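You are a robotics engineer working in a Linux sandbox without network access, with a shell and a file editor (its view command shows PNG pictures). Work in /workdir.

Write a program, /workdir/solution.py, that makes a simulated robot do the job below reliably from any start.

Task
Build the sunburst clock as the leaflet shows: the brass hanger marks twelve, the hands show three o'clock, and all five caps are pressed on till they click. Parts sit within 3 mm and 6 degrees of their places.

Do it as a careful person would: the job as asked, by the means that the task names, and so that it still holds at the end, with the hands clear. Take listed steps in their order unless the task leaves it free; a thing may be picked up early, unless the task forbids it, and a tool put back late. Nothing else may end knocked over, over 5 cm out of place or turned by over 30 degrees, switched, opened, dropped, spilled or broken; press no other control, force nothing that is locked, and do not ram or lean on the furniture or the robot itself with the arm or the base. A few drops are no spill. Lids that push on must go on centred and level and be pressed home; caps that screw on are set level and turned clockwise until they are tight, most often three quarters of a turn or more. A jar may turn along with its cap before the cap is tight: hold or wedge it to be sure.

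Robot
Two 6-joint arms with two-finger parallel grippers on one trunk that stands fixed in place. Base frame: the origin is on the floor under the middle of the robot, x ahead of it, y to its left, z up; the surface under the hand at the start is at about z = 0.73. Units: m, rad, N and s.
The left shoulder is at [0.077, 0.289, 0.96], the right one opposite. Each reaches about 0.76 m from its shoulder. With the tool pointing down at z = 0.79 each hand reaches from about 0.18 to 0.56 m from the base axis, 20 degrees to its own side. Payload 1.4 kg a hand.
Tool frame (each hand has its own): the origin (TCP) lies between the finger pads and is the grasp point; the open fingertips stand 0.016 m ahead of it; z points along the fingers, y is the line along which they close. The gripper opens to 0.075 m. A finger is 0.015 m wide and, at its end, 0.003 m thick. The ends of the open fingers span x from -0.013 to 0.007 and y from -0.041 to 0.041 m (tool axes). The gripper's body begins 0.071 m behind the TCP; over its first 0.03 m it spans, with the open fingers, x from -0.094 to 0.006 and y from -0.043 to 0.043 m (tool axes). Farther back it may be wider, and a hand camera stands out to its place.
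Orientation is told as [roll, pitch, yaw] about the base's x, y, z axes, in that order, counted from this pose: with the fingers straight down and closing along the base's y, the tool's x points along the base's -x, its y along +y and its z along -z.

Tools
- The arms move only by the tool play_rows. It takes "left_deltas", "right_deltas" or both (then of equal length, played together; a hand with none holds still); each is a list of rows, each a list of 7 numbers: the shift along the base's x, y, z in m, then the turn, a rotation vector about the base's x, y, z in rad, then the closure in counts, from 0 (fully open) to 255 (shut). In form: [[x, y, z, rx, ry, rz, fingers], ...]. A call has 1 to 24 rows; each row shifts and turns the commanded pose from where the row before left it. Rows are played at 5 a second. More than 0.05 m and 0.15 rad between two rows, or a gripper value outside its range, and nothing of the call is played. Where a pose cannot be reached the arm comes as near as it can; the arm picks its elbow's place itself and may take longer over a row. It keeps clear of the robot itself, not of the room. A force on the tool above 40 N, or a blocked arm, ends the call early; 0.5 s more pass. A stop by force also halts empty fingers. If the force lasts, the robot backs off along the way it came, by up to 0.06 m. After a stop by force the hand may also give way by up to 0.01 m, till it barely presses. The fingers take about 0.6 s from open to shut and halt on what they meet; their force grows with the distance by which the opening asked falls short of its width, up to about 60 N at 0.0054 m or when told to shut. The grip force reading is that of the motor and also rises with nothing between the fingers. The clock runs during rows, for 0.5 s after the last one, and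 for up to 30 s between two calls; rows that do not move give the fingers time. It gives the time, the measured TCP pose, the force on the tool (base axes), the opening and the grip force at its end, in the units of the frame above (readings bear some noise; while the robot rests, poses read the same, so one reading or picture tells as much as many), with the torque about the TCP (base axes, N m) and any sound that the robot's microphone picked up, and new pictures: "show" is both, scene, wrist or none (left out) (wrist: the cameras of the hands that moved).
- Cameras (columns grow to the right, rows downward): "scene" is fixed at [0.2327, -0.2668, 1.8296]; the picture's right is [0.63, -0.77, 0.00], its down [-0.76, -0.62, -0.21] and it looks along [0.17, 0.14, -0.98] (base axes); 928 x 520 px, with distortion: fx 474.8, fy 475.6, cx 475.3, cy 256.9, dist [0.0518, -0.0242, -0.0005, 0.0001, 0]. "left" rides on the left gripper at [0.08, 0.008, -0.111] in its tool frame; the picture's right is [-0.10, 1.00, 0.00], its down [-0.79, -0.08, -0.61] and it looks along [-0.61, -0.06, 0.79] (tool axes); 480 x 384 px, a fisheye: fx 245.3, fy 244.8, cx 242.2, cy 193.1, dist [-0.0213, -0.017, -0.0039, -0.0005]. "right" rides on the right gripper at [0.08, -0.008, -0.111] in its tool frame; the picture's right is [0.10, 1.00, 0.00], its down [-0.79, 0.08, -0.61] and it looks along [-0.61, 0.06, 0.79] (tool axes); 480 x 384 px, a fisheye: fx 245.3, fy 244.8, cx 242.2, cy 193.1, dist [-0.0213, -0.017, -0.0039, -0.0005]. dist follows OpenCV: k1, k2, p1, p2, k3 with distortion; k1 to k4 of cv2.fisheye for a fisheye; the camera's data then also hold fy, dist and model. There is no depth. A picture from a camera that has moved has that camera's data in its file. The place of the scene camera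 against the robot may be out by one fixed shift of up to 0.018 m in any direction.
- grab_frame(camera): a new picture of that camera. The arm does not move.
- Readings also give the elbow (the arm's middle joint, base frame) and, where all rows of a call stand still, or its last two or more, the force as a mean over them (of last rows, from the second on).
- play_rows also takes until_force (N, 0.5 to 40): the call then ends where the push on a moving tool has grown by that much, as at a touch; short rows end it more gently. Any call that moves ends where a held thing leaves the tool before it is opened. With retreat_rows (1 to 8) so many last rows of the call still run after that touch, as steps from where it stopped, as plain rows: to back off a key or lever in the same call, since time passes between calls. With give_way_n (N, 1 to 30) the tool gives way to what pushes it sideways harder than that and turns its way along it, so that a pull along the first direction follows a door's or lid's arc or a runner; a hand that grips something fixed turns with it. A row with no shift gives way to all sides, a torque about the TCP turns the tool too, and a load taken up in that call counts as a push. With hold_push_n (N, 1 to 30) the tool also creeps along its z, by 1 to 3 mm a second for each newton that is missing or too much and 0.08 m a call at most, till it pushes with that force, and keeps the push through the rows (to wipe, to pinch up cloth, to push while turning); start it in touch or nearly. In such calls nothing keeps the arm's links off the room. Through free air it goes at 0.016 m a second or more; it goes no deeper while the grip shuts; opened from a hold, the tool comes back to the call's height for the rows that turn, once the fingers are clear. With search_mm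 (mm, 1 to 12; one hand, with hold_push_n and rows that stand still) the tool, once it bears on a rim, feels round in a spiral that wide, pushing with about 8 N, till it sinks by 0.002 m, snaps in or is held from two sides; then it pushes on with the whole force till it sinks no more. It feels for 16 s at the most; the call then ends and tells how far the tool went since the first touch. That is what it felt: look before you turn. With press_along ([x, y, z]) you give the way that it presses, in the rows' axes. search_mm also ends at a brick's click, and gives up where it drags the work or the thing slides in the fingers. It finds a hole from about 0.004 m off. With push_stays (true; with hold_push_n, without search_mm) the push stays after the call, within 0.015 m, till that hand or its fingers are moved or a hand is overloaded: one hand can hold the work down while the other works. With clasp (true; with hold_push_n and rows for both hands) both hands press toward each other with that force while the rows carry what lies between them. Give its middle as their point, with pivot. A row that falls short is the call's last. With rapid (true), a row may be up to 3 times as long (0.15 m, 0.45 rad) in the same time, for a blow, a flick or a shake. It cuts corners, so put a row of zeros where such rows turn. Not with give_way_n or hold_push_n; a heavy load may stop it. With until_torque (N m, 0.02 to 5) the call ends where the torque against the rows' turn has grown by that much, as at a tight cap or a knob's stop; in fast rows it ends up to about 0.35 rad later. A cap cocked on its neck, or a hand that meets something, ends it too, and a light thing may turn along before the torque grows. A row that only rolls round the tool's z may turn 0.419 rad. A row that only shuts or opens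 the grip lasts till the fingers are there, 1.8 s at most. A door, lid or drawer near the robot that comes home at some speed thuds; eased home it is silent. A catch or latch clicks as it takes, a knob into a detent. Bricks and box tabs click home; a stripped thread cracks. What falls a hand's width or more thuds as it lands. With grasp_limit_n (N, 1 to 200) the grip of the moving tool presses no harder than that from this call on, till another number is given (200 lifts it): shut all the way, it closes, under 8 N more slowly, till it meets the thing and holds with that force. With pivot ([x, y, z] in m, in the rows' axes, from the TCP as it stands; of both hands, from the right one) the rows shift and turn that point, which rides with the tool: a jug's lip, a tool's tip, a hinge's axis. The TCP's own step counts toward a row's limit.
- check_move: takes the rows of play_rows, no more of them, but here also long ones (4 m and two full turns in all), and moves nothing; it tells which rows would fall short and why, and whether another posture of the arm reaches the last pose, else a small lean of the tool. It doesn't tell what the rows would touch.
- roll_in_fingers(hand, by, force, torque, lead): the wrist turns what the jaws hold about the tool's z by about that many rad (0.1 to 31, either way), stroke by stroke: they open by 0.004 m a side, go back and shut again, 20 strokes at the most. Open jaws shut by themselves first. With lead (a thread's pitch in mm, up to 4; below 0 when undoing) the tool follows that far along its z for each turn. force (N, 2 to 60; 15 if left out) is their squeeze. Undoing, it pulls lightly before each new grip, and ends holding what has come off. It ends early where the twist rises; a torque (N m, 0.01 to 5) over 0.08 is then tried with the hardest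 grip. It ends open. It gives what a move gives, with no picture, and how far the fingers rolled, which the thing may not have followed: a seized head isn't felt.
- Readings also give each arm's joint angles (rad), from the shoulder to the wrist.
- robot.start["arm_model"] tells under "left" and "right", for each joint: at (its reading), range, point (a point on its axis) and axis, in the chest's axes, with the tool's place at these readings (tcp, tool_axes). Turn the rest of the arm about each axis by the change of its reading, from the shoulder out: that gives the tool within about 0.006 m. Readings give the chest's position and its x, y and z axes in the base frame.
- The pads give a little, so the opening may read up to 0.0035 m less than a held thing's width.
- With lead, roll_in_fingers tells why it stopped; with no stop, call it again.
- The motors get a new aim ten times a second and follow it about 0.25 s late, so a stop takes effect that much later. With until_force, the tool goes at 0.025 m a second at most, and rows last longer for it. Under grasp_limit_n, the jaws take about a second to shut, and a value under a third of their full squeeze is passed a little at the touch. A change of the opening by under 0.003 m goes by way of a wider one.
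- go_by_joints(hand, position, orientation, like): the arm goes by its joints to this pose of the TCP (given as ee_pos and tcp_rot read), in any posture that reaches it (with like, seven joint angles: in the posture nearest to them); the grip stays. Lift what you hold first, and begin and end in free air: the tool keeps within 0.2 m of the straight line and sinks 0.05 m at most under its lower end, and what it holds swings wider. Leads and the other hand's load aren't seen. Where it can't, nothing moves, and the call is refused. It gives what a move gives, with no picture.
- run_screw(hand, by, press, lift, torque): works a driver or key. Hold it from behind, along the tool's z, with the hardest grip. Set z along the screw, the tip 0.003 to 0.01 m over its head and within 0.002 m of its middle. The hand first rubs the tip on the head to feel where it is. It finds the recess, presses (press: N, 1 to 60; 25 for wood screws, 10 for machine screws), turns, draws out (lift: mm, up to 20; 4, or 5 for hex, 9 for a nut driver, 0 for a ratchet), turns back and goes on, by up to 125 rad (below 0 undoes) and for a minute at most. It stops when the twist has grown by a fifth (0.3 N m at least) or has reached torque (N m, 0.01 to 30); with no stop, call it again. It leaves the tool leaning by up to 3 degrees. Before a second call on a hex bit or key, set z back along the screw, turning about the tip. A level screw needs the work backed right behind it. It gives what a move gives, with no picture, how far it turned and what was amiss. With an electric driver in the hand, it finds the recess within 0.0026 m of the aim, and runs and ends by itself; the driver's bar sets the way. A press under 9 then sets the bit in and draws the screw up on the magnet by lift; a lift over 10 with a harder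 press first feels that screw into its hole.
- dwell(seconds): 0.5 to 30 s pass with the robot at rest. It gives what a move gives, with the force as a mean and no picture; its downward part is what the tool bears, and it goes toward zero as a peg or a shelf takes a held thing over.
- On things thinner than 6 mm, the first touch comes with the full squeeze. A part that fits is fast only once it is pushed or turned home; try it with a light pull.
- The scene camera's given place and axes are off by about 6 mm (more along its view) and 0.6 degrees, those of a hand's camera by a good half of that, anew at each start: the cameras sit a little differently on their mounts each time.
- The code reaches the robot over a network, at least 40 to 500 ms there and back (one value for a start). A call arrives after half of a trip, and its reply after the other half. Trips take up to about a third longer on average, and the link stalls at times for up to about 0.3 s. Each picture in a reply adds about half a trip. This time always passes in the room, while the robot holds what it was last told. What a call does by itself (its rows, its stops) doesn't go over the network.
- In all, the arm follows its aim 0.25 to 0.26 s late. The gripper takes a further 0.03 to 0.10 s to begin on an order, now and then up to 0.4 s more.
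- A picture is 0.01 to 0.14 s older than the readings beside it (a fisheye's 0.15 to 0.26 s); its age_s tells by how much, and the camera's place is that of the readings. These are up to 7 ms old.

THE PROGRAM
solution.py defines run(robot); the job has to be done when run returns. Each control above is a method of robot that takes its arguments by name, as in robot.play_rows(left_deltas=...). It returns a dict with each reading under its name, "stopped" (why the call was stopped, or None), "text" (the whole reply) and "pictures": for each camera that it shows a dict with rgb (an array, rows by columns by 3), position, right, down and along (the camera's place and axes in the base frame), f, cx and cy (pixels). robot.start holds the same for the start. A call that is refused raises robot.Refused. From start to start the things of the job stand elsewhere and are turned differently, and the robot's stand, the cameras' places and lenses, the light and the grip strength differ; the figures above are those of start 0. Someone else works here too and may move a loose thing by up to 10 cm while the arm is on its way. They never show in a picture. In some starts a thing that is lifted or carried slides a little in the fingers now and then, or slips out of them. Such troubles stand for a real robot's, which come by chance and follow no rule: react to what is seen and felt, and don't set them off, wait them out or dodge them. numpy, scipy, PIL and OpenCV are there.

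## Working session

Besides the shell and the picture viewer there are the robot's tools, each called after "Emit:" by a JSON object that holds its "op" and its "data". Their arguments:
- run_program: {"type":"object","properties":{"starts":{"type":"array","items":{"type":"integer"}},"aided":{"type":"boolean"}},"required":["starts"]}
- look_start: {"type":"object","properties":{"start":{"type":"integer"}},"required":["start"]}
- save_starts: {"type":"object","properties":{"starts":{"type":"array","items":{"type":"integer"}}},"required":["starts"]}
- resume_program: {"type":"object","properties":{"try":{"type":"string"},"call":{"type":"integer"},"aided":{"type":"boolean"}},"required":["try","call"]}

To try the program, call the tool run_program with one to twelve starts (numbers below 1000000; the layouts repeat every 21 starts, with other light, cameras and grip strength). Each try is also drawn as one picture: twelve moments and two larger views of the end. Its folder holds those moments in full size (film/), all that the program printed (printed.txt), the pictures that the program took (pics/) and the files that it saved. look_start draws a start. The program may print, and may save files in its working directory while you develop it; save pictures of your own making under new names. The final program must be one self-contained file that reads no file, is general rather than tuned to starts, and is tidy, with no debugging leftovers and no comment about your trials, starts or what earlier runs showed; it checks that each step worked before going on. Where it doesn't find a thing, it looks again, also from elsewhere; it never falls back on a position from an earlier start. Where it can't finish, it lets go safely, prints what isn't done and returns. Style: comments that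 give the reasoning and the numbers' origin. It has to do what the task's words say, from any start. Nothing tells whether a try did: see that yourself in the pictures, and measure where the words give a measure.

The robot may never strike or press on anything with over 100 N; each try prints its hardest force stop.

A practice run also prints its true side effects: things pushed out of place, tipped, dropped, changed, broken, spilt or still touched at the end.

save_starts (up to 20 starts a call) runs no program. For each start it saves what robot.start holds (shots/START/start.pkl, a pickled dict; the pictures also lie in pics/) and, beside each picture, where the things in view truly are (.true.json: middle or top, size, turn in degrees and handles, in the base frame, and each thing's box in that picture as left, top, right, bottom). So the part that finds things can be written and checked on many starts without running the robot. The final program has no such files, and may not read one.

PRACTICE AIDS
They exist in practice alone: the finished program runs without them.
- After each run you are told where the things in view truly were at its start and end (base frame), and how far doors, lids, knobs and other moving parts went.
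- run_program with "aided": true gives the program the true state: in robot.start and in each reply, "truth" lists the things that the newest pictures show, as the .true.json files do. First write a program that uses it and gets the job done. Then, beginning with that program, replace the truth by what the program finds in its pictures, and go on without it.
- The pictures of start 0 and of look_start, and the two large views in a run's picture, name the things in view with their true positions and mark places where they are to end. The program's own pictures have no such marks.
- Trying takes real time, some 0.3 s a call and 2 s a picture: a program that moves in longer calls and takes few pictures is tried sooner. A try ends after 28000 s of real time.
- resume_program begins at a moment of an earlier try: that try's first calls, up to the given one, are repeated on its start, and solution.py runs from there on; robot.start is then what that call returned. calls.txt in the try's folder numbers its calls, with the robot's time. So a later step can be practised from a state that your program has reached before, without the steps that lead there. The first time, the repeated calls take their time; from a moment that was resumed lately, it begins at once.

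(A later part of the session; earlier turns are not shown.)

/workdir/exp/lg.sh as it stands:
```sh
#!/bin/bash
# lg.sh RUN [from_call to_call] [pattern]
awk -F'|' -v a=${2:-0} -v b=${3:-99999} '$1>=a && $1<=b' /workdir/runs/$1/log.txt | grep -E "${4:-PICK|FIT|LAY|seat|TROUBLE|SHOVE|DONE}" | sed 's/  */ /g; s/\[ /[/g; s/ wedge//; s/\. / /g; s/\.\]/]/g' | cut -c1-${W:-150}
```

```bash
cd /workdir; W=170 exp/lg.sh 023_start9 0 9999 "PICK (cap|up|ly)|FIT cap|LAY|TROUBLE|SHOVE|DONE cap|DONE .*hand" | tail -42
```

```text
577|969 FIT cap at 3 0.45
591|994 DONE cap at 3 [0 0 0 0 0 165]
591|994 PICK cap [648.9 -74.3 735.9] right cost 5.42 risk 1.42 lean 45.0 turn 15.0 z 1.5 w 13.0 27.0
601|1010 LAY cap [400 0 739] cost 1.98 onward 0.99 spare 61.7
607|1021 PICK cap [399.9 0.1 744.9] right cost 0.88 risk 0.44 direct fine lean 0.0 turn -75.0 z 3.2 w 13.0 27.0
616|1039 TROUBLE the fingers didn't get down beside the cap
620|1043 PICK cap [407.2 7.5 745 ] right cost 0.97 risk 0.53 direct fine lean 0.0 turn -60.0 z 3.2 w 13.0 27.0
631|1068 TROUBLE the fingers didn't get down beside the cap
635|1072 PICK cap [406.7 9 745 ] right cost 1.09 risk 0.66 direct fine lean 7.0 turn -15.0 z 3.2 w 13.0 27.0
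645|1088 FIT cap at 9 0.48
666|1124 DONE cap at 9 [0 0 0 0 0 -30]
666|1124 PICK cap [657 80.4 735.9] left cost 5.82 risk 1.12 lean 40.0 turn 15.0 z 1.5 w 13.0 27.0
677|1143 LAY cap [400 0 739] cost 2.27 onward 10.0 spare 63.35
685|1159 PICK cap [402.1 -3.7 744.9] right cost 1.98 risk 0.48 direct fine lean 7.0 turn -45.0 z 3.2 w 13.0 27.0
692|1177 PICK upturned cap [400.9 -14.2 744.8] right cost 4.13 risk 0.13 fine lean 40.0 turn 30.0 z 1.5 w 13.0 27.0
700|1190 LAY lying cap [380 -340 739] cost 1.69 onward 0.34 spare 40.25
707|1203 PICK lying cap [378.6 -339.3 746.3] right cost 4.16 risk 0.16 fine lean 40.0 turn 0.0 z 1.5 w 13.0 27.0
716|1216 LAY cap [380 -340 739] cost 1.84 onward 1.16 spare 41.08
722|1226 PICK cap [379 -340.5 744.9] right cost 1.14 risk 0.34 direct fine lean 7.0 turn -15.0 z 3.2 w 13.0 27.0
731|1238 FIT cap at 12 0.89
753|1277 DONE cap at 12 [0 0 0 0 0 75]
763|1294 LAY rosette [420 -500 739] cost 1.95 onward 0.71 spare 59.21
854|1440 DONE hour hand on the arbor [-0.1 -0 0.1 -0.2 0.2 0.6]
892|1506 DONE minute hand on the arbor [2 1.3 -0.5 0.7 -0.1 -1.1]
892|1506 PICK cap [661.1 -76.3 735.9] right cost 6.46 risk 2.46 lean 45.0 turn 15.0 z 1.5 w 13.0 27.0
903|1534 PICK cap [540.9 -195.9 788.9] right cost 0.99 risk 0.62 direct fine lean 7.0 turn 60.0 z 3.2 w 13.0 27.0
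906|1543 PICK cap [538.3 -184.1 791.2] right cost 0.78 risk 0.41 direct fine lean 7.0 turn -45.0 z 3.2 w 13.0 27.0
909|1553 PICK cap [543.4 -176.2 785.7] right cost 7.89 risk 0.89 lean 28.0 turn -60.0 z 1.5 w 13.0 27.0
911|1558 PICK cap [538.4 -187.4 791.2] right cost 0.85 risk 0.47 direct fine lean 7.0 turn 15.0 z 3.2 w 13.0 27.0
916|1573 PICK cap [540.1 -194 790.7] right cost 1.84 risk 1.46 direct fine lean 7.0 turn 45.0 z 3.2 w 13.0 27.0
924|1595 PICK cap [461 -113.6 791.6] right cost 0.68 risk 0.31 direct fine lean 0.0 turn 75.0 z 3.2 w 13.0 27.0
926|1600 PICK cap [463.9 -113.9 790.7] right cost 0.83 risk 0.45 direct fine lean 0.0 turn 75.0 z 3.2 w 13.0 27.0
929|1612 PICK cap [461.3 -104.9 792 ] right cost 1.14 risk 0.76 direct fine lean 7.0 turn 45.0 z 3.2 w 13.0 27.0
933|1626 PICK cap [466.3 -108.3 791.6] right cost 1.16 risk 0.78 direct fine lean 7.0 turn 15.0 z 3.2 w 13.0 27.0
936|1637 PICK cap [457.1 -106.7 790.8] right cost 0.74 risk 0.36 direct fine lean 0.0 turn -45.0 z 3.2 w 13.0 27.0
943|1654 TROUBLE the fingers missed the cap
947|1658 PICK cap [455.7 -111 790 ] right cost 1.03 risk 0.66 direct fine lean 0.0 turn 45.0 z 3.2 w 13.0 27.0
950|1664 PICK cap [454 -103.8 788.2] right cost 1.06 risk 0.68 direct fine lean 0.0 turn -75.0 z 3.2 w 13.0 27.0
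953|1674 PICK cap [457.3 -110.1 786.8] right cost 1.18 risk 0.8 direct fine lean 7.0 turn -15.0 z 3.2 w 13.0 27.0
957|1686 PICK cap [395.3 13.2 744.9] right cost 0.84 risk 0.47 direct fine lean 0.0 turn 45.0 z 3.2 w 13.0 27.0
959|1691 PICK upturned cap [393.9 16.8 744.6] right cost 4.14 risk 0.14 fine lean 40.0 turn -60.0 z 1.5 w 13.0 27.0
968|1705 LAY lying cap [380 -340 739] cost 1.75 onward 0.33 spare 40.25
```

```bash
cd /workdir; W=120 exp/lg.sh 023_start5 0 9999 "PICK|LAY|TROUBLE|SHOVE|DONE" | awk '{print}' | cut -c1-110 | head -100
```

```text
46|93 PICK padauk [395 -625.2 736.3] right cost 1.75 risk 0.66 direct fine lean 11.0 turn 0.0 z 5.0 w 43.0 57.
70|151 DONE padauk at 3 [-0.6 -0.3 -0.2 -0.4 0.8 -0 ]
70|151 PICK padauk [455.4 -0 744.6] right cost 1.31 risk 0.92 direct fine lean 15.0 turn 0.0 z 5.0 w 43.0 57.0
93|196 DONE padauk at 6 [-0.1 0.3 -0.3 -0.1 -0.2 0 ]
93|196 PICK padauk [280.4 134.2 735.8] right cost 1.5 risk 1.1 direct fine lean 15.0 turn 0.0 z 5.0 w 43.0 57.
160|326 DONE padauk at 9 [-0.2 1 -0.5 0.8 -0.2 0.1]
160|326 PICK padauk [495 -609.6 742.7] right cost 4.76 risk 0.76 lean 28.0 turn 0.0 z 1.5 w 43.0 57.0
166|343 PICK padauk [439.2 -654.3 736.5] right cost 4.43 risk 0.43 lean 22.0 turn 0.0 z 1.5 w 43.0 57.0
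173|355 LAY padauk [480 -520 739] cost 2.79 onward 1.57 spare 28.65
180|371 PICK padauk [479.9 -521 745.5] right cost 1.61 risk 0.97 direct fine lean 15.0 turn 0.0 z 5.0 w 43.0 5
221|454 DONE padauk at 12 [0.4 0.1 -0.5 -0 -0.7 0.3]
221|454 PICK maple [363.1 -511 745.9] right cost 0.65 risk 0.33 direct fine lean 0.0 turn 0.0 z 8.0 w 43.0 57.
261|532 DONE maple at 7 [0 0 0 0 0 0]
261|532 PICK maple [420.6 89.2 745.8] right cost 3.45 risk 3.03 direct fine lean 11.0 turn 0.0 z 6.7 w 43.0 57
294|600 DONE maple at 4 [0 0 0 0 0 0]
294|600 PICK maple [676 117.2 737 ] left cost 6.04 risk 1.34 lean 45.0 turn 0.0 z 1.5 w 43.0 57.0
305|623 LAY maple [400 20 739] cost 2.84 onward 1.63 spare 38.52
311|638 PICK maple [399.6 20.6 745.5] right cost 2.33 risk 0.97 direct fine lean 11.0 turn 0.0 z 6.7 w 43.0 57
345|704 DONE maple at 10 [0 0 0 0 0 0]
345|704 SHOVE maple [688 -549.1 736.7] right risk inf gain 4.76 [-10.1 5.1 -38.8] 11.0 lean 50.0 2.93
355|731 SHOVE maple [662.8 -544.6 736.5] right risk inf gain 4.55 [0.3 130 0 ] 11.0 lean 45.0 1.59
366|763 SHOVE maple [667.9 -423.6 736.8] right risk 8.18 gain 5.57 [-3.7 2.2 -14.6] 11.0 lean 35.0 1.1
376|790 PICK maple [659 -418.8 736.6] right cost 8.38 risk 4.38 lean 45.0 turn 20.0 z 1.5 w 49.83 63.83
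385|816 TROUBLE the fingers missed the maple
389|820 SHOVE maple [661.5 -422.1 736.7] right risk 8.37 gain 4.48 [10.6 -7.8 -12.6] 11.0 lean 30.0 0.83
394|833 SHOVE maple [719 -350.1 736.5] right risk 10.84 gain 9.34 [-53 53 0] 11.0 lean 50.0 1.92
403|858 PICK maple [672.1 -298.8 736.5] right cost 5.47 risk 1.47 lean 40.0 turn 10.0 z 1.5 w 45.4 59.4
412|875 LAY maple [440 -500 739] cost 2.82 onward 1.46 spare 34.38
418|889 PICK maple [441.1 -500.2 745.5] right cost 1.46 risk 0.79 direct fine lean 11.0 turn 0.0 z 6.7 w 43.0 
429|910 TROUBLE the right arm stopped: stopped in row 10 (right hand): the held thing left the tool; the comma
433|915 PICK maple [453.4 -501.5 745.4] right cost 2.99 risk 2.31 direct fine lean 11.0 turn 0.0 z 6.7 w 43.0 
462|970 DONE maple at 1 [0 0 0 0 0 0]
462|970 PICK walnut [476.5 -395 744.6] right cost 0.73 risk 0.41 direct fine lean 4.0 turn 0.0 z 8.0 w 43.0 57
492|1027 DONE walnut at 8 [0 0 0 0 0 0]
492|1027 PICK walnut [347.4 -405.4 745.2] right cost 1.03 risk 0.41 direct fine lean 0.0 turn 0.0 z 8.0 w 43.0
523|1087 DONE walnut at 2 [0 0 0 0 0 0]
523|1087 PICK walnut [504.7 231.3 742.1] left cost 4.85 risk 0.15 lean 0.0 turn 0.0 z 1.5 w 46.0 60.0
535|1111 LAY walnut [420 20 739] cost 2.15 onward 1.05 spare 54.88
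541|1125 PICK walnut [416.6 22.8 745.5] right cost 1.75 risk 0.72 direct fine lean 11.0 turn 0.0 z 8.0 w 43.0 
577|1198 DONE walnut at 5 [0 0 0 0 0 0]
577|1198 PICK walnut [360.2 298.8 736 ] left cost 4.86 risk 0.16 lean 0.0 turn 0.0 z 1.5 w 46.0 60.0
588|1218 LAY walnut [400 20 739] cost 3.24 onward 2.04 spare 43.93
595|1234 PICK walnut [397.3 22.5 745.5] right cost 2.73 risk 0.96 direct fine lean 11.0 turn 0.0 z 6.7 w 43.0 
606|1262 TROUBLE the right arm stopped: stopped in row 1 (right hand): the held thing left the tool; the comma
610|1267 PICK walnut [436 85 745] right cost 4.45 risk 0.45 lean 22.0 turn 0.0 z 1.5 w 43.0 57.0
619|1283 LAY walnut [400 20 739] cost 2.81 onward 2.04 spare 43.93
625|1294 PICK walnut [400.2 19.5 745.5] right cost 2.07 risk 0.96 direct fine lean 11.0 turn 0.0 z 6.7 w 43.0 
664|1365 DONE walnut at 11 [0 0 0 0 0 0]
664|1365 PICK cap [297.7 39.5 735.9] right cost 0.72 risk 0.43 direct fine lean 7.0 turn -90.0 z 3.2 w 13.0 27
689|1415 DONE cap at 6 [0 0 0 0 0 180]
689|1415 PICK cap [541.7 59.2 744.9] right cost 4.81 risk 0.81 lean 34.0 turn -30.0 z 1.5 w 13.0 27.0
698|1431 LAY cap [400 0 739] cost 1.56 onward 0.92 spare 61.44
704|1443 PICK cap [399.2 -1.8 744.9] right cost 0.8 risk 0.46 direct fine lean 0.0 turn -75.0 z 3.2 w 13.0 27.
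731|1497 DONE cap at 3 [0 0 0 0 0 105]
731|1497 PICK cap [567.3 209.4 744.8] left cost 5.07 risk 0.37 lean 22.0 turn 15.0 z 1.5 w 13.0 27.0
743|1524 LAY cap [400 0 739] cost 1.93 onward 0.94 spare 61.44
749|1538 PICK cap [398.9 1.5 744.9] right cost 1.63 risk 0.47 direct fine lean 0.0 turn -15.0 z 3.2 w 13.0 27.
790|1622 DONE cap at 9 [0 0 0 -0 -0 -165]
790|1622 PICK cap [642.1 38.4 735.9] left cost 5.98 risk 1.28 lean 45.0 turn 30.0 z 1.5 w 13.0 27.0
802|1649 LAY cap [400 0 739] cost 2.36 onward 1.42 spare 61.44
808|1662 PICK cap [399 1.3 744.9] right cost 2.12 risk 0.5 direct fine lean 7.0 turn 0.0 z 3.2 w 13.0 27.0
814|1677 PICK upturned cap [400.2 7.4 745 ] right cost 4.13 risk 0.13 fine lean 40.0 turn 60.0 z 1.5 w 13.0 27
822|1695 LAY lying cap [380 -340 739] cost 1.74 onward 0.33 spare 41.08
829|1711 PICK lying cap [378.9 -339.5 746.3] right cost 4.15 risk 0.15 fine lean 40.0 turn 0.0 z 1.5 w 13.0 27
838|1728 LAY cap [400 -360 739] cost 1.92 onward 1.33 spare 51.89
846|1744 PICK cap [399.5 -360.3 744.9] right cost 1.29 risk 0.35 direct fine lean 7.0 turn 0.0 z 3.2 w 13.0 27
849|1749 PICK upturned cap [399.8 -343.2 745.1] right cost 4.12 risk 0.12 fine lean 26.0 turn -75.0 z 1.5 w 13
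857|1764 LAY lying cap [380 -340 739] cost 1.18 onward 0.44 spare 42.02
863|1777 PICK lying cap [375.4 -339.5 746.3] right cost 4.2 risk 0.2 fine lean 26.0 turn 0.0 z 1.5 w 13.0 27.0
868|1789 PICK cap [385.3 -347.6 744.9] right cost 1.25 risk 0.34 direct fine lean 7.0 turn -90.0 z 3.2 w 13.0 
870|1795 PICK upturned cap [384.9 -347.1 744.7] right cost 4.14 risk 0.14 fine lean 45.0 turn -60.0 z 1.5 w 13
880|1819 LAY lying cap [400 -360 739] cost 1.13 onward 0.31 spare 51.64
887|1835 PICK lying cap [399 -359.1 746.3] right cost 4.13 risk 0.13 fine lean 40.0 turn 0.0 z 1.5 w 13.0 27.0
897|1854 LAY cap [400 -360 739] cost 1.9 onward 1.32 spare 51.89
903|1867 PICK cap [399 -360.7 744.9] right cost 1.28 risk 0.34 direct fine lean 7.0 turn 0.0 z 3.2 w 13.0 27.0
908|1879 PICK cap [398.1 -359.7 744.9] right cost 1.26 risk 0.35 direct fine lean 7.0 turn -90.0 z 3.2 w 13.0 
910|1886 PICK upturned cap [398.2 -360.4 744.9] right cost 4.14 risk 0.14 fine lean 40.0 turn -60.0 z 1.5 w 13
920|1909 LAY lying cap [400 -360 739] cost 1.11 onward 0.31 spare 51.64
927|1925 PICK lying cap [398.5 -360.3 746.3] right cost 4.13 risk 0.13 fine lean 40.0 turn 0.0 z 1.5 w 13.0 27
936|1942 LAY cap [400 -360 739] cost 1.9 onward 1.33 spare 51.89
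942|1955 PICK cap [400.4 -360.5 744.9] right cost 1.28 risk 0.34 direct fine lean 7.0 turn 0.0 z 3.2 w 13.0 27
945|1959 PICK upturned cap [399.7 -351.1 745 ] right cost 4.13 risk 0.13 fine lean 40.0 turn 30.0 z 1.5 w 13.0
954|1981 LAY lying cap [400 -360 739] cost 1.12 onward 0.31 spare 51.64
963|2001 PICK lying cap [400.8 -360.5 746.3] right cost 4.13 risk 0.13 fine lean 40.0 turn 0.0 z 1.5 w 13.0 27
973|2020 LAY cap [400 -360 739] cost 1.89 onward 1.32 spare 51.89
979|2033 PICK cap [399.1 -361.2 744.9] right cost 1.28 risk 0.34 direct fine lean 7.0 turn 0.0 z 3.2 w 13.0 27
982|2037 PICK upturned cap [398.6 -343.6 745 ] right cost 4.12 risk 0.12 fine lean 26.0 turn -75.0 z 1.5 w 13.
990|2052 LAY lying cap [380 -340 739] cost 1.18 onward 0.44 spare 42.02
996|2066 PICK lying cap [378.4 -340.1 746.3] right cost 4.21 risk 0.21 fine lean 26.0 turn 0.0 z 1.5 w 13.0 27
999|2073 PICK upturned cap [381.5 -347.8 745.2] right cost 4.14 risk 0.14 fine lean 40.0 turn 60.0 z 1.5 w 13.
1008|2093 LAY lying cap [400 -360 739] cost 1.12 onward 0.31 spare 51.64
1017|2113 PICK lying cap [398.6 -358.9 746.3] right cost 4.13 risk 0.13 fine lean 40.0 turn 0.0 z 1.5 w 13.0 2
1027|2132 LAY cap [400 -360 739] cost 1.89 onward 1.32 spare 52.47
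1035|2150 PICK cap [401.1 -360.3 744.9] right cost 1.28 risk 0.34 direct fine lean 7.0 turn 0.0 z 3.2 w 13.0 2
1038|2154 PICK upturned cap [401.1 -343 744.9] right cost 4.12 risk 0.12 fine lean 26.0 turn -75.0 z 1.5 w 13.
1046|2170 LAY lying cap [380 -340 739] cost 1.18 onward 0.44 spare 42.02
1052|2183 PICK lying cap [378.1 -340.5 746.3] right cost 4.21 risk 0.21 fine lean 26.0 turn 0.0 z 1.5 w 13.0 2
1057|2195 PICK cap [394.1 -338.8 744.9] right cost 1.25 risk 0.34 direct fine lean 7.0 turn -90.0 z 3.2 w 13.0
1059|2201 PICK lying cap [394.3 -337.3 746.4] right cost 4.16 risk 0.16 fine lean 40.0 turn 0.0 z 1.5 w 13.0 2
1068|2222 LAY cap [400 -360 739] cost 1.89 onward 1.31 spare 52.47
```

```bash
cd /workdir; W=190 exp/lg.sh 023_start5 808 950 "PICK|LAY|TROUBLE|postures|hole|seen|gripped|load" | cut -c1-170; ls runs/023_start5/s | awk -F_ '$1>=800 && $1<=950' | tr '\n' ' '
```

```text
808|1662 PICK cap [399 1.3 744.9] right cost 2.12 risk 0.5 direct fine lean 7.0 turn 0.0 z 3.2 w 13.0 27.0
814|1677 postures [401.1 6.4 745.2] [66.8 66.7 61.6 40.1 31.7 42.9 40.3 36.9 35.4 34.3 27.1]
814|1677 hole 7.3
814|1677 seen upturned cap 0.62 [1.3 5.9 0.1 -1.7 -1 0 ]
814|1677 PICK upturned cap [400.2 7.4 745 ] right cost 4.13 risk 0.13 fine lean 40.0 turn 60.0 z 1.5 w 13.0 27.0
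817|1687 postures [399.4 4.6 745.3] [64.8 44.8 64.7 51.8 42.8 54.1 55.1 36.6 43.7 39.2 62.7]
817|1687 hole 13.36
817|1687 seen upturned cap 0.65 [-1 -2.6 0.3 1.2 1.6 -0 ]
820|1693 gripped 14.1 [-0.5 -0.1 0.6]
822|1695 load 0.65 0.65 42 [-0.2 -0.1 0.1 -0.1 0.3 0.1]
822|1695 LAY lying cap [380 -340 739] cost 1.74 onward 0.33 spare 41.08
825|1703 load 0.53 0.53 42 [-0.1 -0.2 -0.1 -0.4 1.4 0.4]
829|1711 PICK lying cap [378.9 -339.5 746.3] right cost 4.15 risk 0.15 fine lean 40.0 turn 0.0 z 1.5 w 13.0 27.0
832|1717 postures [379.5 -340 747 ] [77.7 42.9 43.4 77.6 54.1 55.2 43.9 63.5 48 42.4 48.7]
832|1717 hole 2.21
832|1717 seen lying cap 0.78 [0.7 -0.6 0.6 -0.8 -0.4 2.5]
836|1726 gripped 14.4 [-0.6 1.3 0.8]
838|1728 load 0.09 0.89 22 [-1.6 -0.1 -1.9 -0.2 -4.8 -0.3]
838|1728 LAY cap [400 -360 739] cost 1.92 onward 1.33 spare 51.89
840|1732 load 0.84 0.84 21 [0.2 -0 0.1 -0.1 -0.9 -0.1]
846|1744 PICK cap [399.5 -360.3 744.9] right cost 1.29 risk 0.35 direct fine lean 7.0 turn 0.0 z 3.2 w 13.0 27.0
849|1749 seen cap 0.23 [-5.5 5.5 0.1 0.6 0.2 -0 ]
849|1749 postures [400.1 -344.2 745.3] [65.6 65.5 62.4 29.8 42 34.6 35.4 42.8 29.1 34.3 28 ]
849|1749 hole 9.0
849|1749 PICK upturned cap [399.8 -343.2 745.1] right cost 4.12 risk 0.12 fine lean 26.0 turn -75.0 z 1.5 w 13.0 27.0
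851|1753 postures [399.8 -343.2 745.1] [57.8 64.8 57.5 34 42.4 38.1 43 28.1 35.3 28.6 30.3]
851|1753 hole 4.49
851|1753 seen upturned cap 0.58 [0 -0 0 -0.6 -0.6 0 ]
855|1762 gripped 14.4 [1.4 -1.9 0.6]
857|1764 load 0.71 0.71 39 [-0 0.1 -0 -0.2 -1.4 -0.2]
857|1764 LAY lying cap [380 -340 739] cost 1.18 onward 0.44 spare 42.02
859|1770 load 0.69 0.69 39 [0.6 -0.2 -0.6 -0.2 -1.1 -0.2]
863|1777 PICK lying cap [375.4 -339.5 746.3] right cost 4.2 risk 0.2 fine lean 26.0 turn 0.0 z 1.5 w 13.0 27.0
866|1783 seen lying cap 0.21 [1 3.5 -0.1 -0.4 -0.5 82 ]
866|1783 postures [388.1 -338.7 744.9] [48.8 48.7 36.1 20.7 26.7 17.8 43.9 41.7 43.4 49.3 27 ]
866|1783 hole 0.99
866|1783 postures [475.1 -164.1 780 ] [33.7 27.8 0 0 0 0 0 0 0 0 0 ]
866|1783 hole 1.23
868|1789 postures [387.2 -348.3 744.9] [81.9 82 77.6 53.9 37.4 66.1 69.9 76.5 64.1 48.9 57.4]
868|1789 hole 6.61
868|1789 postures [339.1 -704.1 735.9] [30 31.2 27.5 29.2 29.7 14.2 17.5 20.5 21.3 26.2 28.8]
868|1789 hole 0.71
868|1789 PICK cap [385.3 -347.6 744.9] right cost 1.25 risk 0.34 direct fine lean 7.0 turn -90.0 z 3.2 w 13.0 27.0
870|1795 postures [385.2 -348.6 744.9] [49.5 49.4 51.5 34.4 28.3 28.7 32.7 25.5 23.5 25.4 29.7]
870|1795 hole 3.55
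870|1795 seen upturned cap 0.51 [-0.3 0.3 -0.2 -1.1 0.3 0 ]
870|1795 PICK upturned cap [384.9 -347.1 744.7] right cost 4.14 risk 0.14 fine lean 45.0 turn -60.0 z 1.5 w 13.0 27.0
873|1806 postures [384.5 -348.6 745.1] [64.2 53.7 64.2 34.7 43.1 42.5 36.1 45 53.3 44.2 49.3]
873|1806 hole 5.2
873|1806 seen upturned cap 0.64 [-0.4 -1.5 0.4 -0.5 -0.3 0 ]
878|1817 gripped 14.1 [1.4 -0.9 0.7]
880|1819 load 0.66 0.66 43 [-0.7 -0.1 0.6 0.1 -1.7 -0.1]
880|1819 LAY lying cap [400 -360 739] cost 1.13 onward 0.31 spare 51.64
883|1827 load 0.61 0.61 44 [-0.1 0.1 -0.1 0 -0.1 -0.1]
887|1835 PICK lying cap [399 -359.1 746.3] right cost 4.13 risk 0.13 fine lean 40.0 turn 0.0 z 1.5 w 13.0 27.0
890|1841 postures [395.4 -351.4 745.8] [50.5 39.9 61.6 50.4 47.8 47.9 34.1 47.2 37.7 40.3 42 ]
890|1841 hole 30.19
890|1841 seen lying cap 0.62 [-3.8 8.1 0 0 0 0 ]
895|1852 gripped 14.4 [-1.1 0.5 0.4]
897|1854 load 0.45 0.45 23 [0.3 -0.1 -0.2 -0.1 2 -0.1]
897|1854 LAY cap [400 -360 739] cost 1.9 onward 1.32 spare 51.89
899|1860 load 0.48 0.48 23 [0.2 -0 0.1 -0 1.2 -0.1]
903|1867 PICK cap [399 -360.7 744.9] right cost 1.28 risk 0.34 direct fine lean 7.0 turn 0.0 z 3.2 w 13.0 27.0
906|1872 seen cap 0.3 [-3.6 2.2 -0.2 0.3 -1.3 0 ]
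906|1872 postures [458.3 -269.4 790.8] [40.8 21.1 25.3 10.9 33.1 47.2 36.7 34.7 37.8 36.4 42.6]
906|1872 hole 1.63
908|1879 postures [400.6 -361.4 744.8] [38.5 37.5 40.4 41.9 45.2 77.4 81.3 80.4 54.6 43.9 43.9]
908|1879 hole 2.1
908|1879 PICK cap [398.1 -359.7 744.9] right cost 1.26 risk 0.35 direct fine lean 7.0 turn -90.0 z 3.2 w 13.0 27.0
910|1886 postures [398.3 -361.8 745.1] [40 37.4 36 30.9 37.3 40 19.2 24.6 22.7 32.5 28.6]
910|1886 hole 0.8
910|1886 seen upturned cap 0.36 [0.3 -0.8 0 -0.5 -1.9 0 ]
910|1886 PICK upturned cap [398.2 -360.4 744.9] right cost 4.14 risk 0.14 fine lean 40.0 turn -60.0 z 1.5 w 13.0 27.0
913|1897 postures [398.5 -359.7 745.7] [34.2 47.3 33.8 38.4 52.9 34.9 31.4 50.4 53 50.1 46.7]
913|1897 hole 2.15
913|1897 seen upturned cap 0.47 [3.6 4 0 0 0 0 ]
918|1908 gripped 16.0 [1.3 -1.3 0.4]
920|1909 load 0.22 0.33 56 [-0.9 1.4 -0.5 1.7 -3.1 -1.9]
920|1909 LAY lying cap [400 -360 739] cost 1.11 onward 0.31 spare 51.64
923|1918 load 0.38 0.38 46 [0.1 -0.1 0 0.2 -1.5 -0.2]
927|1925 PICK lying cap [398.5 -360.3 746.3] right cost 4.13 risk 0.13 fine lean 40.0 turn 0.0 z 1.5 w 13.0 27.0
930|1931 postures [399.9 -358.1 746.3] [47.8 36.4 61.4 47.4 46.7 47.2 34.4 43.2 30.2 27.9 42.9]
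930|1931 hole 31.06
930|1931 seen lying cap 0.61 [1.5 2.2 0 0 0 0 ]
934|1940 gripped 14.1 [-2 1.2 0.1]
936|1942 load 0.41 0.41 22 [-0.3 -0.1 0.3 -0.1 2.6 -0.2]
936|1942 LAY cap [400 -360 739] cost 1.9 onward 1.33 spare 51.89
938|1948 load 0.43 0.43 22 [-0.3 -0.1 -0.1 -0 0.3 0.1]
942|1955 PICK cap [400.4 -360.5 744.9] right cost 1.28 risk 0.34 direct fine lean 7.0 turn 0.0 z 3.2 w 13.0 27.0
945|1959 postures [399.9 -352.3 745.1] [61.3 61.3 65.6 33.5 36.3 43.8 30.5 31.2 28.1 32.7 36 ]
945|1959 hole 4.92
945|1959 seen upturned cap 0.66 [-0.8 9.1 0.1 -2.7 0 -0 ]
945|1959 PICK upturned cap [399.7 -351.1 745 ] right cost 4.13 risk 0.13 fine lean 40.0 turn 30.0 z 1.5 w 13.0 27.0
948|1970 postures [398.5 -353.1 745.3] [58.6 47.8 58.4 59.8 31.6 48.5 63.5 63.2 49.4 35.4 59.7]
948|1970 hole 10.37
948|1970 seen upturned cap 0.59 [-1.2 -1.7 0.3 2.3 0.7 -0 ]
0802_load.jpg 0804_load.jpg 0814_seen.jpg 0817_seen.jpg 0822_load.jpg 0825_load.jpg 0832_seen.jpg 0838_load.jpg 0840_load.jpg 0849_seen.jpg 0851_seen.jpg 0857_load.jpg 0859_load.jpg 0866_seen.jpg 0870_seen.jpg 0873_seen.jpg 0880_load.jpg 0883_load.jpg 0890_seen.jpg 0897_load.jpg 0899_load.jpg 0906_seen.jpg 0910_seen.jpg 0913_seen.jpg 0920_load.jpg 0923_load.jpg 0930_seen.jpg 0936_load.jpg 0938_load.jpg 0945_seen.jpg 0948_seen.jpg 
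```

```bash
cd /workdir; W=190 exp/lg.sh 023_start9 892 930 "PICK|LAY|TROUBLE|seen|gripped|found|gone|miss" | cut -c1-150 | head -50; cat exp/sh.py
```

```text
892|1506 seen minute hand 0.38 [2 1.3 -0.5 0.7 -0.1 -1.1]
892|1506 PICK cap [661.1 -76.3 735.9] right cost 6.46 risk 2.46 lean 45.0 turn 15.0 z 1.5 w 13.0 27.0
895|1513 seen cap 0.16 [-0.2 -2.4 0.1 -0.8 0.7 -0 ]
899|1523 found cap [585.6 393.6 735.9] 0.44 False
899|1523 found cap [771.8 314 735.9] 0.27 False
899|1523 found cap [654.2 245.6 735.9] 0.25 False
899|1523 found cap [686.4 246.8 736 ] 0.07 False
899|1523 found cap [577.6 -234.5 761.6] 0.0 False
903|1534 found cap [540.9 -195.9 788.9] 0.6 False
903|1534 found cap [464.4 -118 785.7] 0.56 False
903|1534 found cap [397.9 0.8 744.7] 0.28 False
903|1534 found cap [571.1 -205.8 774 ] 0.25 False
903|1534 found cap [460 -68 755.9] 0.0 False
903|1534 PICK cap [540.9 -195.9 788.9] right cost 0.99 risk 0.62 direct fine lean 7.0 turn 60.0 z 3.2 w 13.0 27.0
906|1543 seen cap 0.57 [-1.3 9.1 2 -26.4 -12.3 -4.9]
906|1543 PICK cap [538.3 -184.1 791.2] right cost 0.78 risk 0.41 direct fine lean 7.0 turn -45.0 z 3.2 w 13.0 27.0
909|1553 seen cap 0.42 [3.9 3.5 -3.2 -49.7 8.8 -10.4]
909|1553 PICK cap [543.4 -176.2 785.7] right cost 7.89 risk 0.89 lean 28.0 turn -60.0 z 1.5 w 13.0 27.0
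911|1558 seen cap 0.5 [-3.7 -6.2 3.3 54.9 -8.7 12 ]
911|1558 PICK cap [538.4 -187.4 791.2] right cost 0.85 risk 0.47 direct fine lean 7.0 turn 15.0 z 3.2 w 13.0 27.0
914|1567 seen cap 0.37 [-5.5 1.7 -1.2 -2.1 0.1 -0.8]
914|1567 found cap [599.8 -181.2 744.8] 0.5 False
914|1567 found cap [562.1 -386.1 745 ] 0.0 False
914|1567 found cap [559.6 -183.6 785.1] 0.0 False
914|1567 found cap [481.4 -300.3 771.7] 0.0 False
916|1573 found cap [540.1 -194 790.7] 0.64 False
916|1573 found cap [394.5 12.5 744.9] 0.59 False
916|1573 found cap [463.8 -119.1 790 ] 0.58 False
916|1573 found cap [794.6 -25.2 736 ] 0.29 False
916|1573 found cap [463.8 -73.5 771.6] 0.0 False
916|1573 PICK cap [540.1 -194 790.7] right cost 1.84 risk 1.46 direct fine lean 7.0 turn 45.0 z 3.2 w 13.0 27.0
919|1582 seen cap 0.34 [-5.1 0.9 -3.5 39.8 -10.1 6.2]
919|1582 found upturned cap [572.3 -177.7 771.8] 0.28 False
919|1582 found cap [561.6 -379.8 744.9] 0.18 False
919|1582 found cap [462.9 -178.8 811 ] 0.05 False
919|1582 found cap [468.9 -298.1 771.6] 0.0 False
922|1590 found cap [465.5 -117.9 786 ] 0.52 False
922|1590 found cap [541.9 -197.2 790.5] 0.46 False
922|1590 found cap [400 -2.1 744.9] 0.38 False
922|1590 found cap [459.1 -69.2 755.7] 0.0 False
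924|1595 found cap [461 -113.6 791.6] 0.7 False
924|1595 found cap [537.4 -188.5 791.4] 0.65 False
924|1595 found cap [571.2 -194.2 775.2] 0.46 False
924|1595 found cap [569.3 -179.7 776.6] 0.4 False
924|1595 found cap [458.2 -193.1 810.6] 0.04 False
924|1595 PICK cap [461 -113.6 791.6] right cost 0.68 risk 0.31 direct fine lean 0.0 turn 75.0 z 3.2 w 13.0 27.0
926|1600 seen cap 0.48 [1.2 0.5 -0.8 8.6 16.1 0.1]
926|1600 PICK cap [463.9 -113.9 790.7] right cost 0.83 risk 0.45 direct fine lean 0.0 turn 75.0 z 3.2 w 13.0 27.0
929|1612 seen cap 0.4 [-1.8 6.2 1 -27.8 -7.2 1.9]
929|1612 PICK cap [461.3 -104.9 792 ] right cost 1.14 risk 0.76 direct fine lean 7.0 turn 45.0 z 3.2 w 13.0 27.0
import sys,cv2,numpy as np
f=sys.argv[1]; cols=int(sys.argv[2]); sc=float(sys.argv[3]); ims=[]
for n in sys.argv[4:]:
    im=cv2.imread(f'/workdir/runs/{f}/{n}.png' if f!='-' else n)
    if im is None: continue
    im=cv2.resize(im,None,fx=sc,fy=sc,interpolation=cv2.INTER_AREA); n=n[-24:]
    cv2.putText(im,n,(4,14),0,.5,(0,0,0),3); cv2.putText(im,n,(4,14),0,.5,(0,255,255),1); ims.append(im)
while len(ims)%cols: ims.append(ims[0]*0)
cv2.imwrite('/workdir/view/m.png',np.vstack([np.hstack(ims[i:i+cols]) for i in range(0,len(ims),cols)]))
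```

```bash
cd /workdir; d=runs/023_start5/s; python3 exp/sh.py - 6 0.45 $(for n in 0814_seen 0817_seen 0822_load 0825_load 0832_seen 0838_load 0840_load 0849_seen 0851_seen 0857_load 0859_load 0866_seen 0870_seen 0880_load 0883_load 0890_seen 0897_load 0899_load 0906_seen 0910_seen 0913_seen 0920_load 0930_seen 0936_load; do echo $d/$n.jpg; done)
```

```text
(no output)
```

View /workdir/view/m.png

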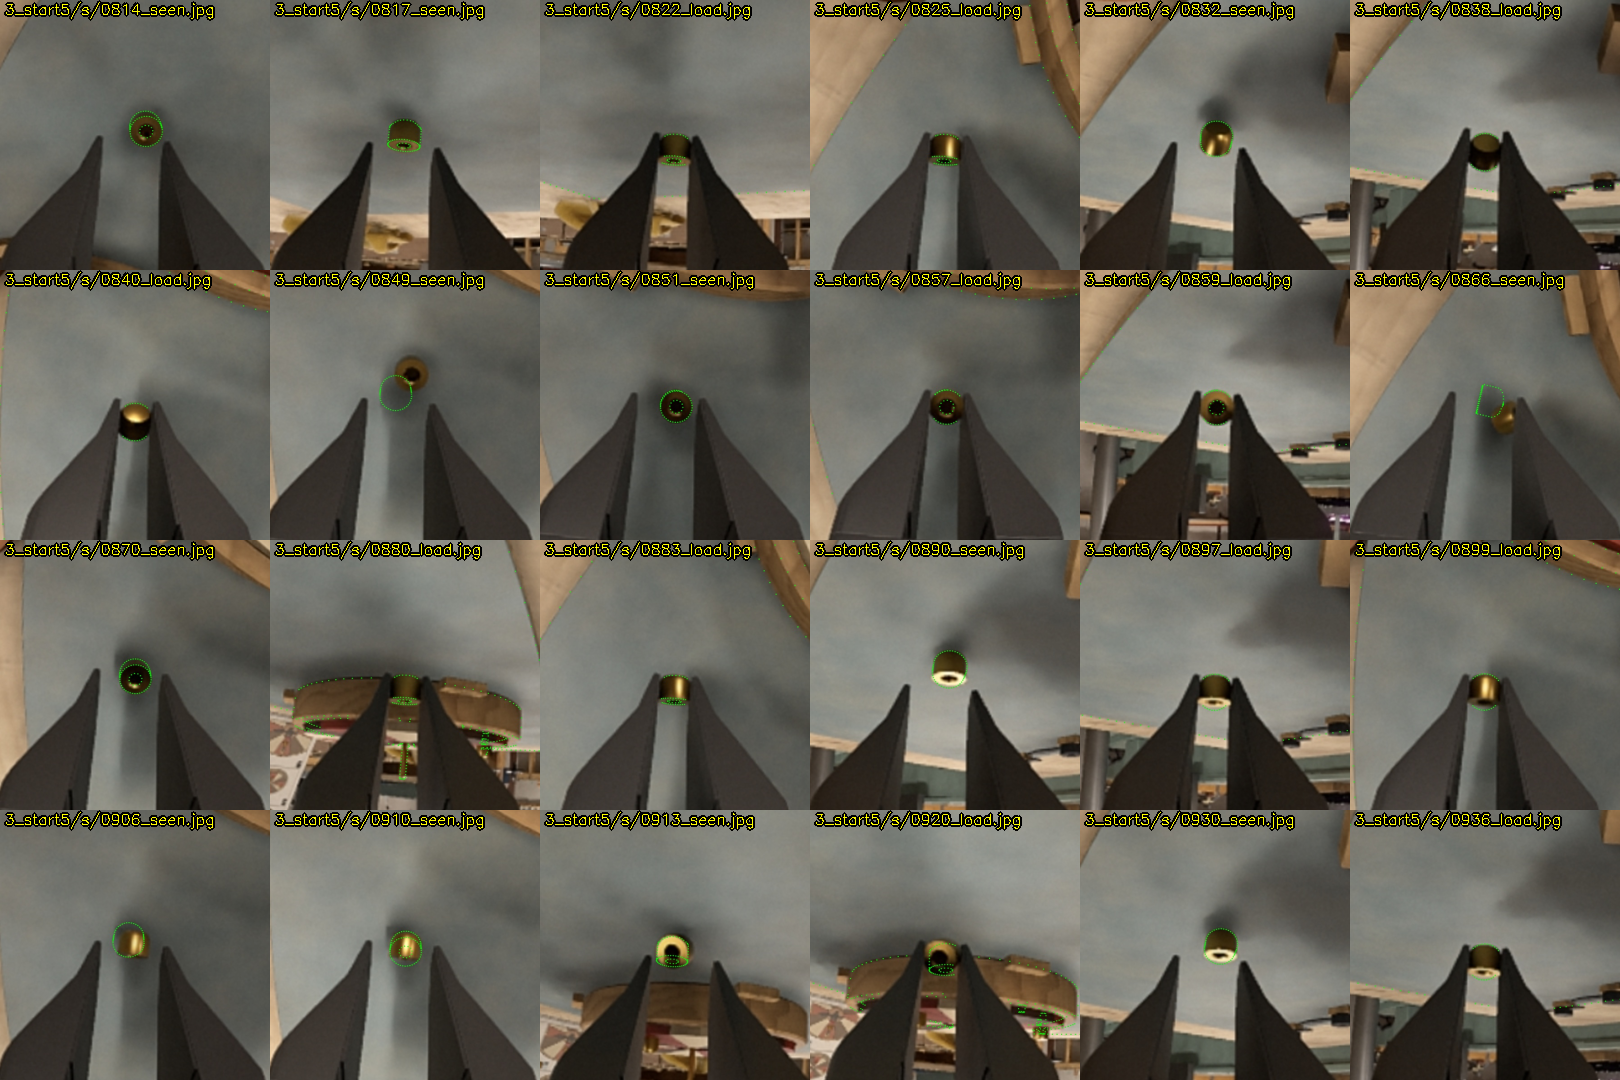

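```bash
cd /workdir; cat exp/rp.py | head -60; W=150 exp/lg.sh 023_start5 836 849 "miss|look|LAY|load" ; W=150 exp/lg.sh 023_start5 878 890 "miss|look|LAY|load";  W=150 exp/lg.sh 023_start9 700 722 "miss|look|LAY|load"
```

```text
import pickle,glob,cv2,numpy as np,os
def load(folder,pictures=True):
    L=[]; f=open(folder+'/log.pkl','rb')
    while True:
        try: L.append(pickle.load(f))
        except EOFError: break
    if pictures:
        files=sorted(glob.glob(folder+'/pics/*.png')); by={}
        for n in files:
            im=cv2.imread(n)[:,:,::-1].copy(); by[int(im.sum())]=(im,n)
        for _,_,r in L:
            if isinstance(r,dict):
                for p in r['pictures'].values(): p['rgb'],p['file']=by.get(p['rgb'],(None,None))
    return L
class End(BaseException): pass
class Replay:
    class Refused(Exception): pass
    def __init__(s,folder):
        s.L=load(folder); s.start=s.L[0][2]; s.calls=0; s.truth=s.start.get('truth'); s.clock=0
    def __getattr__(s,name):
        def call(**kw):
            s.calls+=1
            if s.calls>=len(s.L): raise End('log ends')
            n,k,r=s.L[s.calls]
            if n!=name or ('show' in k)!=('show' in kw): raise End(f'call {s.calls}: {name} {list(kw)} but log has {n} {list(k)}')
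            if isinstance(r,str): raise s.Refused(r)
            s.truth=r.get('truth') or s.truth; s.clock=r.get('clock',s.clock)
            return r
        return call
838|1728 look 0.49 157 [0 1 -0.5 -0.1 -0 0.1]
838|1728 load 0.09 0.89 22 [-1.6 -0.1 -1.9 -0.2 -4.8 -0.3]
838|1728 LAY cap [400 -360 739] cost 1.92 onward 1.33 spare 51.89
840|1732 look 0.52 190 [0.3 -1 -2 -0.1 -0.1 0.1]
840|1732 load 0.84 0.84 21 [0.2 -0 0.1 -0.1 -0.9 -0.1]
841|1735 miss [1.2 0.7 -3.8]
842|1737 miss [0.7 0.7 -3.9]
843|1740 miss [0.5 0.3 -4 ]
849|1749 look 0.58 138 [-0.1 -0 -0.9 -0.1 -0 0.2]
880|1819 look 0.41 274 [-0.8 0.2 -0.2 -0.4 -0.1 0.1]
880|1819 load 0.66 0.66 43 [-0.7 -0.1 0.6 0.1 -1.7 -0.1]
880|1819 LAY lying cap [400 -360 739] cost 1.13 onward 0.31 spare 51.64
883|1827 look 0.46 306 [0.9 -0.9 -2.3 -0.3 -0.2 0.2]
883|1827 load 0.61 0.61 44 [-0.1 0.1 -0.1 0 -0.1 -0.1]
884|1830 miss [1 -0.9 -1.2]
890|1841 look 0.53 126 [-0.1 0.3 0.1 -0.1 -0 0 ]
890|1841 miss [-1 7.7 -2 ]
700|1190 look 0.57 119 [-0.6 -1.3 -0.2 -0 0 0.1]
700|1190 load 0.59 0.59 42 [0.5 0.1 -0.4 0.7 0.5 -1 ]
700|1190 LAY lying cap [380 -340 739] cost 1.69 onward 0.34 spare 40.25
703|1197 look 0.42 311 [0.9 -0.8 -2.8 -0.5 -0.2 0.2]
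703|1197 load 0.51 0.51 42 [0.3 0.3 0.1 0 1.7 -0 ]
704|1199 miss [1.4 -0.7 -0.7]
710|1208 look 0.48 155 [-0.6 1.2 -0.4 -0.1 0.1 0.1]
710|1208 miss [1.3 -4.5 -0.1]
711|1211 miss [1.2 -0.9 2.6]
712|1212 miss [1.9 0.7 0.5]
716|1216 look 0.48 128 [-1.4 0.8 -0.6 0 0.4 -0.1]
716|1216 load 0.46 0.46 23 [-2.2 -0.1 1.8 0.2 0.2 0.4]
716|1216 LAY cap [380 -340 739] cost 1.84 onward 1.16 spare 41.08
718|1221 look 0.42 249 [-0.1 -0.5 -1.7 -0.2 0 0.1]
718|1221 load 0.67 0.67 22 [-1.3 0.1 -0.6 -0.1 -4.4 -0.2]
719|1223 miss [1 0.5 -1.1]
```

```bash
cd /workdir; cat src/35_models.py
```

```text
# ---------------------------------------------------------------- the kit and the gripper
# Sizes were measured from pictures. Heights on the base count from the top of the board that it stands on;
# the frame of a part has its origin at the part's underside.

TABLE = 0.730
BOARD_TOP = TABLE + 9 * MM
BOARD_LOW, BOARD_HIGH = np.array([-137.7, -399.5]) * MM, np.array([160.8, 399.5]) * MM  # corners, from the base's middle
BASE_RADIUS, RIM_RADIUS = 111.7 * MM, 101.1 * MM  # the rim's outer and inner side
FLOOR, RIM_TOP, SHORT_PIN, TALL_PIN, ARBOR_TOP = np.array([22.0, 26.8, 27.3, 40.3, 68.4]) * MM
DIAL = 35.6 * MM  # where a finger meets the top of a wedge that is in its place
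PIN_CIRCLE = 80 * MM
WEDGE_TIP, WEDGE_END, WEDGE_GAP, WEDGE_THICK = np.array([16.6, 99.6, 0.33, 13.05]) * MM


def rectangle(low, high):
    return np.array([low, (high[0], low[1]), high, (low[0], high[1])])


def hour_frame(hour):
    """In the base's frame x points to twelve, and the hours run clockwise."""
    return rz(-hour * np.pi / 6)


def wedge_half_width(radius):
    return radius * np.tan(np.pi / 12) - WEDGE_GAP


def wedge_shape():
    """A twelfth of the dial along x, with its origin at the pin hole."""
    arc = np.linspace(-1, 1, 9) * (np.pi / 12 - WEDGE_GAP / WEDGE_END)
    tip = wedge_half_width(WEDGE_TIP)
    outline = np.vstack([(WEDGE_TIP, -tip), WEDGE_END * np.c_[np.cos(arc), np.sin(arc)], (WEDGE_TIP, tip)])
    return prism(outline - (PIN_CIRCLE, 0), 0, WEDGE_THICK)


def hand_shape(widest, half_width, tip):
    """A clock hand along x (sizes in mm): the hub, and the blade and the tail at the hub's foot."""
    blade = prism(np.array([(10.4, -3.3), (widest, -half_width), (tip, 0), (widest, half_width), (10.4, 3.3)]) * MM, 0, 2 * MM)
    tail = prism(np.array([(-26, -6), (-10.4, -3.8), (-10.4, 3.8), (-26, 6)]) * MM, 0, 2 * MM)
    return lathe([(11, 0), (11, 9)], 24) + bore(3.1, 9) + blade + tail


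def base_shape():
    rings = lathe([(111.7, 0), (111.7, 26.8), (101.1, 26.8), (101.1, 21)], 96, 8 * MM, solid=False)
    rings = Shape(rings.edges, [np.vstack([at_height(circle(BASE_RADIUS, 24), z) for z in (0, FLOOR - 2 * MM)])])
    return rings + lathe([(14.7, 21), (14.7, 32.2)], 24, 4 * MM) + lathe([(2.7, 32.2), (2.7, 68.4)], 12, 3 * MM)


def pins_shape():
    pins = [lathe([(2.5, FLOOR / MM), (2.5, (SHORT_PIN if hour % 3 else TALL_PIN) / MM)], 10, 4 * MM, solid=False)
            .moved(hour_frame(hour) @ shift(PIN_CIRCLE)) for hour in range(12)]
    return sum(pins[1:], pins[0])


class Kind:
    """A kind of part in one posture. Its tint is that of its top against the board's, with the tint's spread:
    log red/green, log blue/green and log brightness. `upright` is the same part the right way up, and
    `crown` the direction in which that one's top points here."""

    def __init__(self, name, count, shape, tint, is_round=False, upright=None, crown=(0, 0, 1)):
        self.name, self.count, self.shape, self.tint, self.is_round = name, count, shape, tint, is_round
        self.upright, self.crown, self.postures = upright or self, np.array(crown), []
        self.upright.postures.append(self)
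        self.corners = np.vstack(shape.solids)
        self.height = self.corners[:, 2].max()
        grid = np.mgrid[-72:73:1.5, -30:31:1.5].reshape(2, -1).T * MM
        self.footprint = grid[shape.top(grid) > 0]
        self.tops = np.c_[self.footprint, shape.top(self.footprint)]
        self.middle = np.average(self.footprint, 0, self.tops[:, 2])
        self.radius = norm(self.footprint - self.middle).max()


PADAUK = Kind("padauk wedge", 4, wedge_shape() + bore(3, WEDGE_THICK / MM), ((0.70, -0.16, -0.5), (0.1, 0.06, 0.35)))
MAPLE = Kind("maple wedge", 4, wedge_shape(), ((0.10, -0.13, 0.47), (0.035, 0.04, 0.14)))
WALNUT = Kind("walnut wedge", 4, wedge_shape(), ((0.27, -0.14, -0.6), (0.055, 0.06, 0.25)))
ROSETTE = Kind("rosette", 1, lathe([(25, 1), (25, 8.2)], 48, 3 * MM) + bore(3.1, 8.2),
               ((0.44, -0.34, -0.2), (0.05, 0.06, 0.2)), is_round=True)
HOUR_HAND = Kind("hour hand", 1, hand_shape(36, 6.5, 52), ((0.06, 0.03, -0.85), (0.05, 0.06, 0.3)))
MINUTE_HAND = Kind("minute hand", 1, hand_shape(54, 4.5, 71), HOUR_HAND.tint)
CAP = Kind("cap", 5, lathe([(7.3, 0), (7.3, 8.5), (5, 10.7), (0.5, 11.8)], 20, 1.5 * MM),
           ((0.31, -0.72, -0.45), (0.09, 0.2, 0.4)), is_round=True)
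UPTURNED_CAP = Kind("upturned cap", 0, CAP.shape.moved(shift(z=CAP.height) @ ry(np.pi)) + bore(3, CAP.height / MM),
                    CAP.tint, is_round=True, upright=CAP, crown=(0, 0, -1))
LYING_CAP = Kind("lying cap", 0, CAP.shape.moved(shift(-CAP.height / 2, 0, 7.3 * MM) @ ry(np.pi / 2)),
                 CAP.tint, upright=CAP, crown=(1, 0, 0))
WEDGES, HANDS = [PADAUK, MAPLE, WALNUT], [HOUR_HAND, MINUTE_HAND]
INLAYS = [MAPLE, WALNUT]  # they go onto short pins, between wedges that are in their places
KINDS = WEDGES + [ROSETTE] + HANDS + [CAP]
BLOCK = 7 * MM  # the hands are delivered on blocks of this height


def board_shape():
    edges = prism(rectangle(BOARD_LOW, BOARD_HIGH), TABLE - BOARD_TOP, 0, 10 * MM).edges
    return Shape(edges[edges[:, 2] > -MM], [])


# A finger in the tool's frame, in mm: z, front edge x, inner face and outer face y (from the opening's edge).
FINGER = np.array([(16, -5.2, 0.15, 2.5), (4.4, -15.8, 0.15, 4.7), (-10, -28.7, 0.9, 7.2), (-22.6, -42, 2.2, 12.2),
                   (-40, -70, 2.6, 19.6), (-54, -96, 2.4, 24), (-63, -96, 2.4, 23)]) * MM
FINGER_BACK = 7 * MM
FINGER_TIP = FINGER[0, 0]


def finger_rings(width, side):
    rings = [at_height(rectangle((front, width / 2 + inner), (FINGER_BACK, width / 2 + outer)), z)
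             for z, front, inner, outer in FINGER[::-1]]
    return np.array(rings)[:, ::side] * (1, side, 1)


def fingertips_shape(width):
    """Only the outline of the fingers' ends: against the table it is sharp in any light."""
    edges = np.vstack([loft(finger_rings(width, side), 1.5 * MM).edges for side in (1, -1)])
    edges[:, 12] = 0
    return Shape(edges[edges[:, 2] > -30 * MM], [])
```

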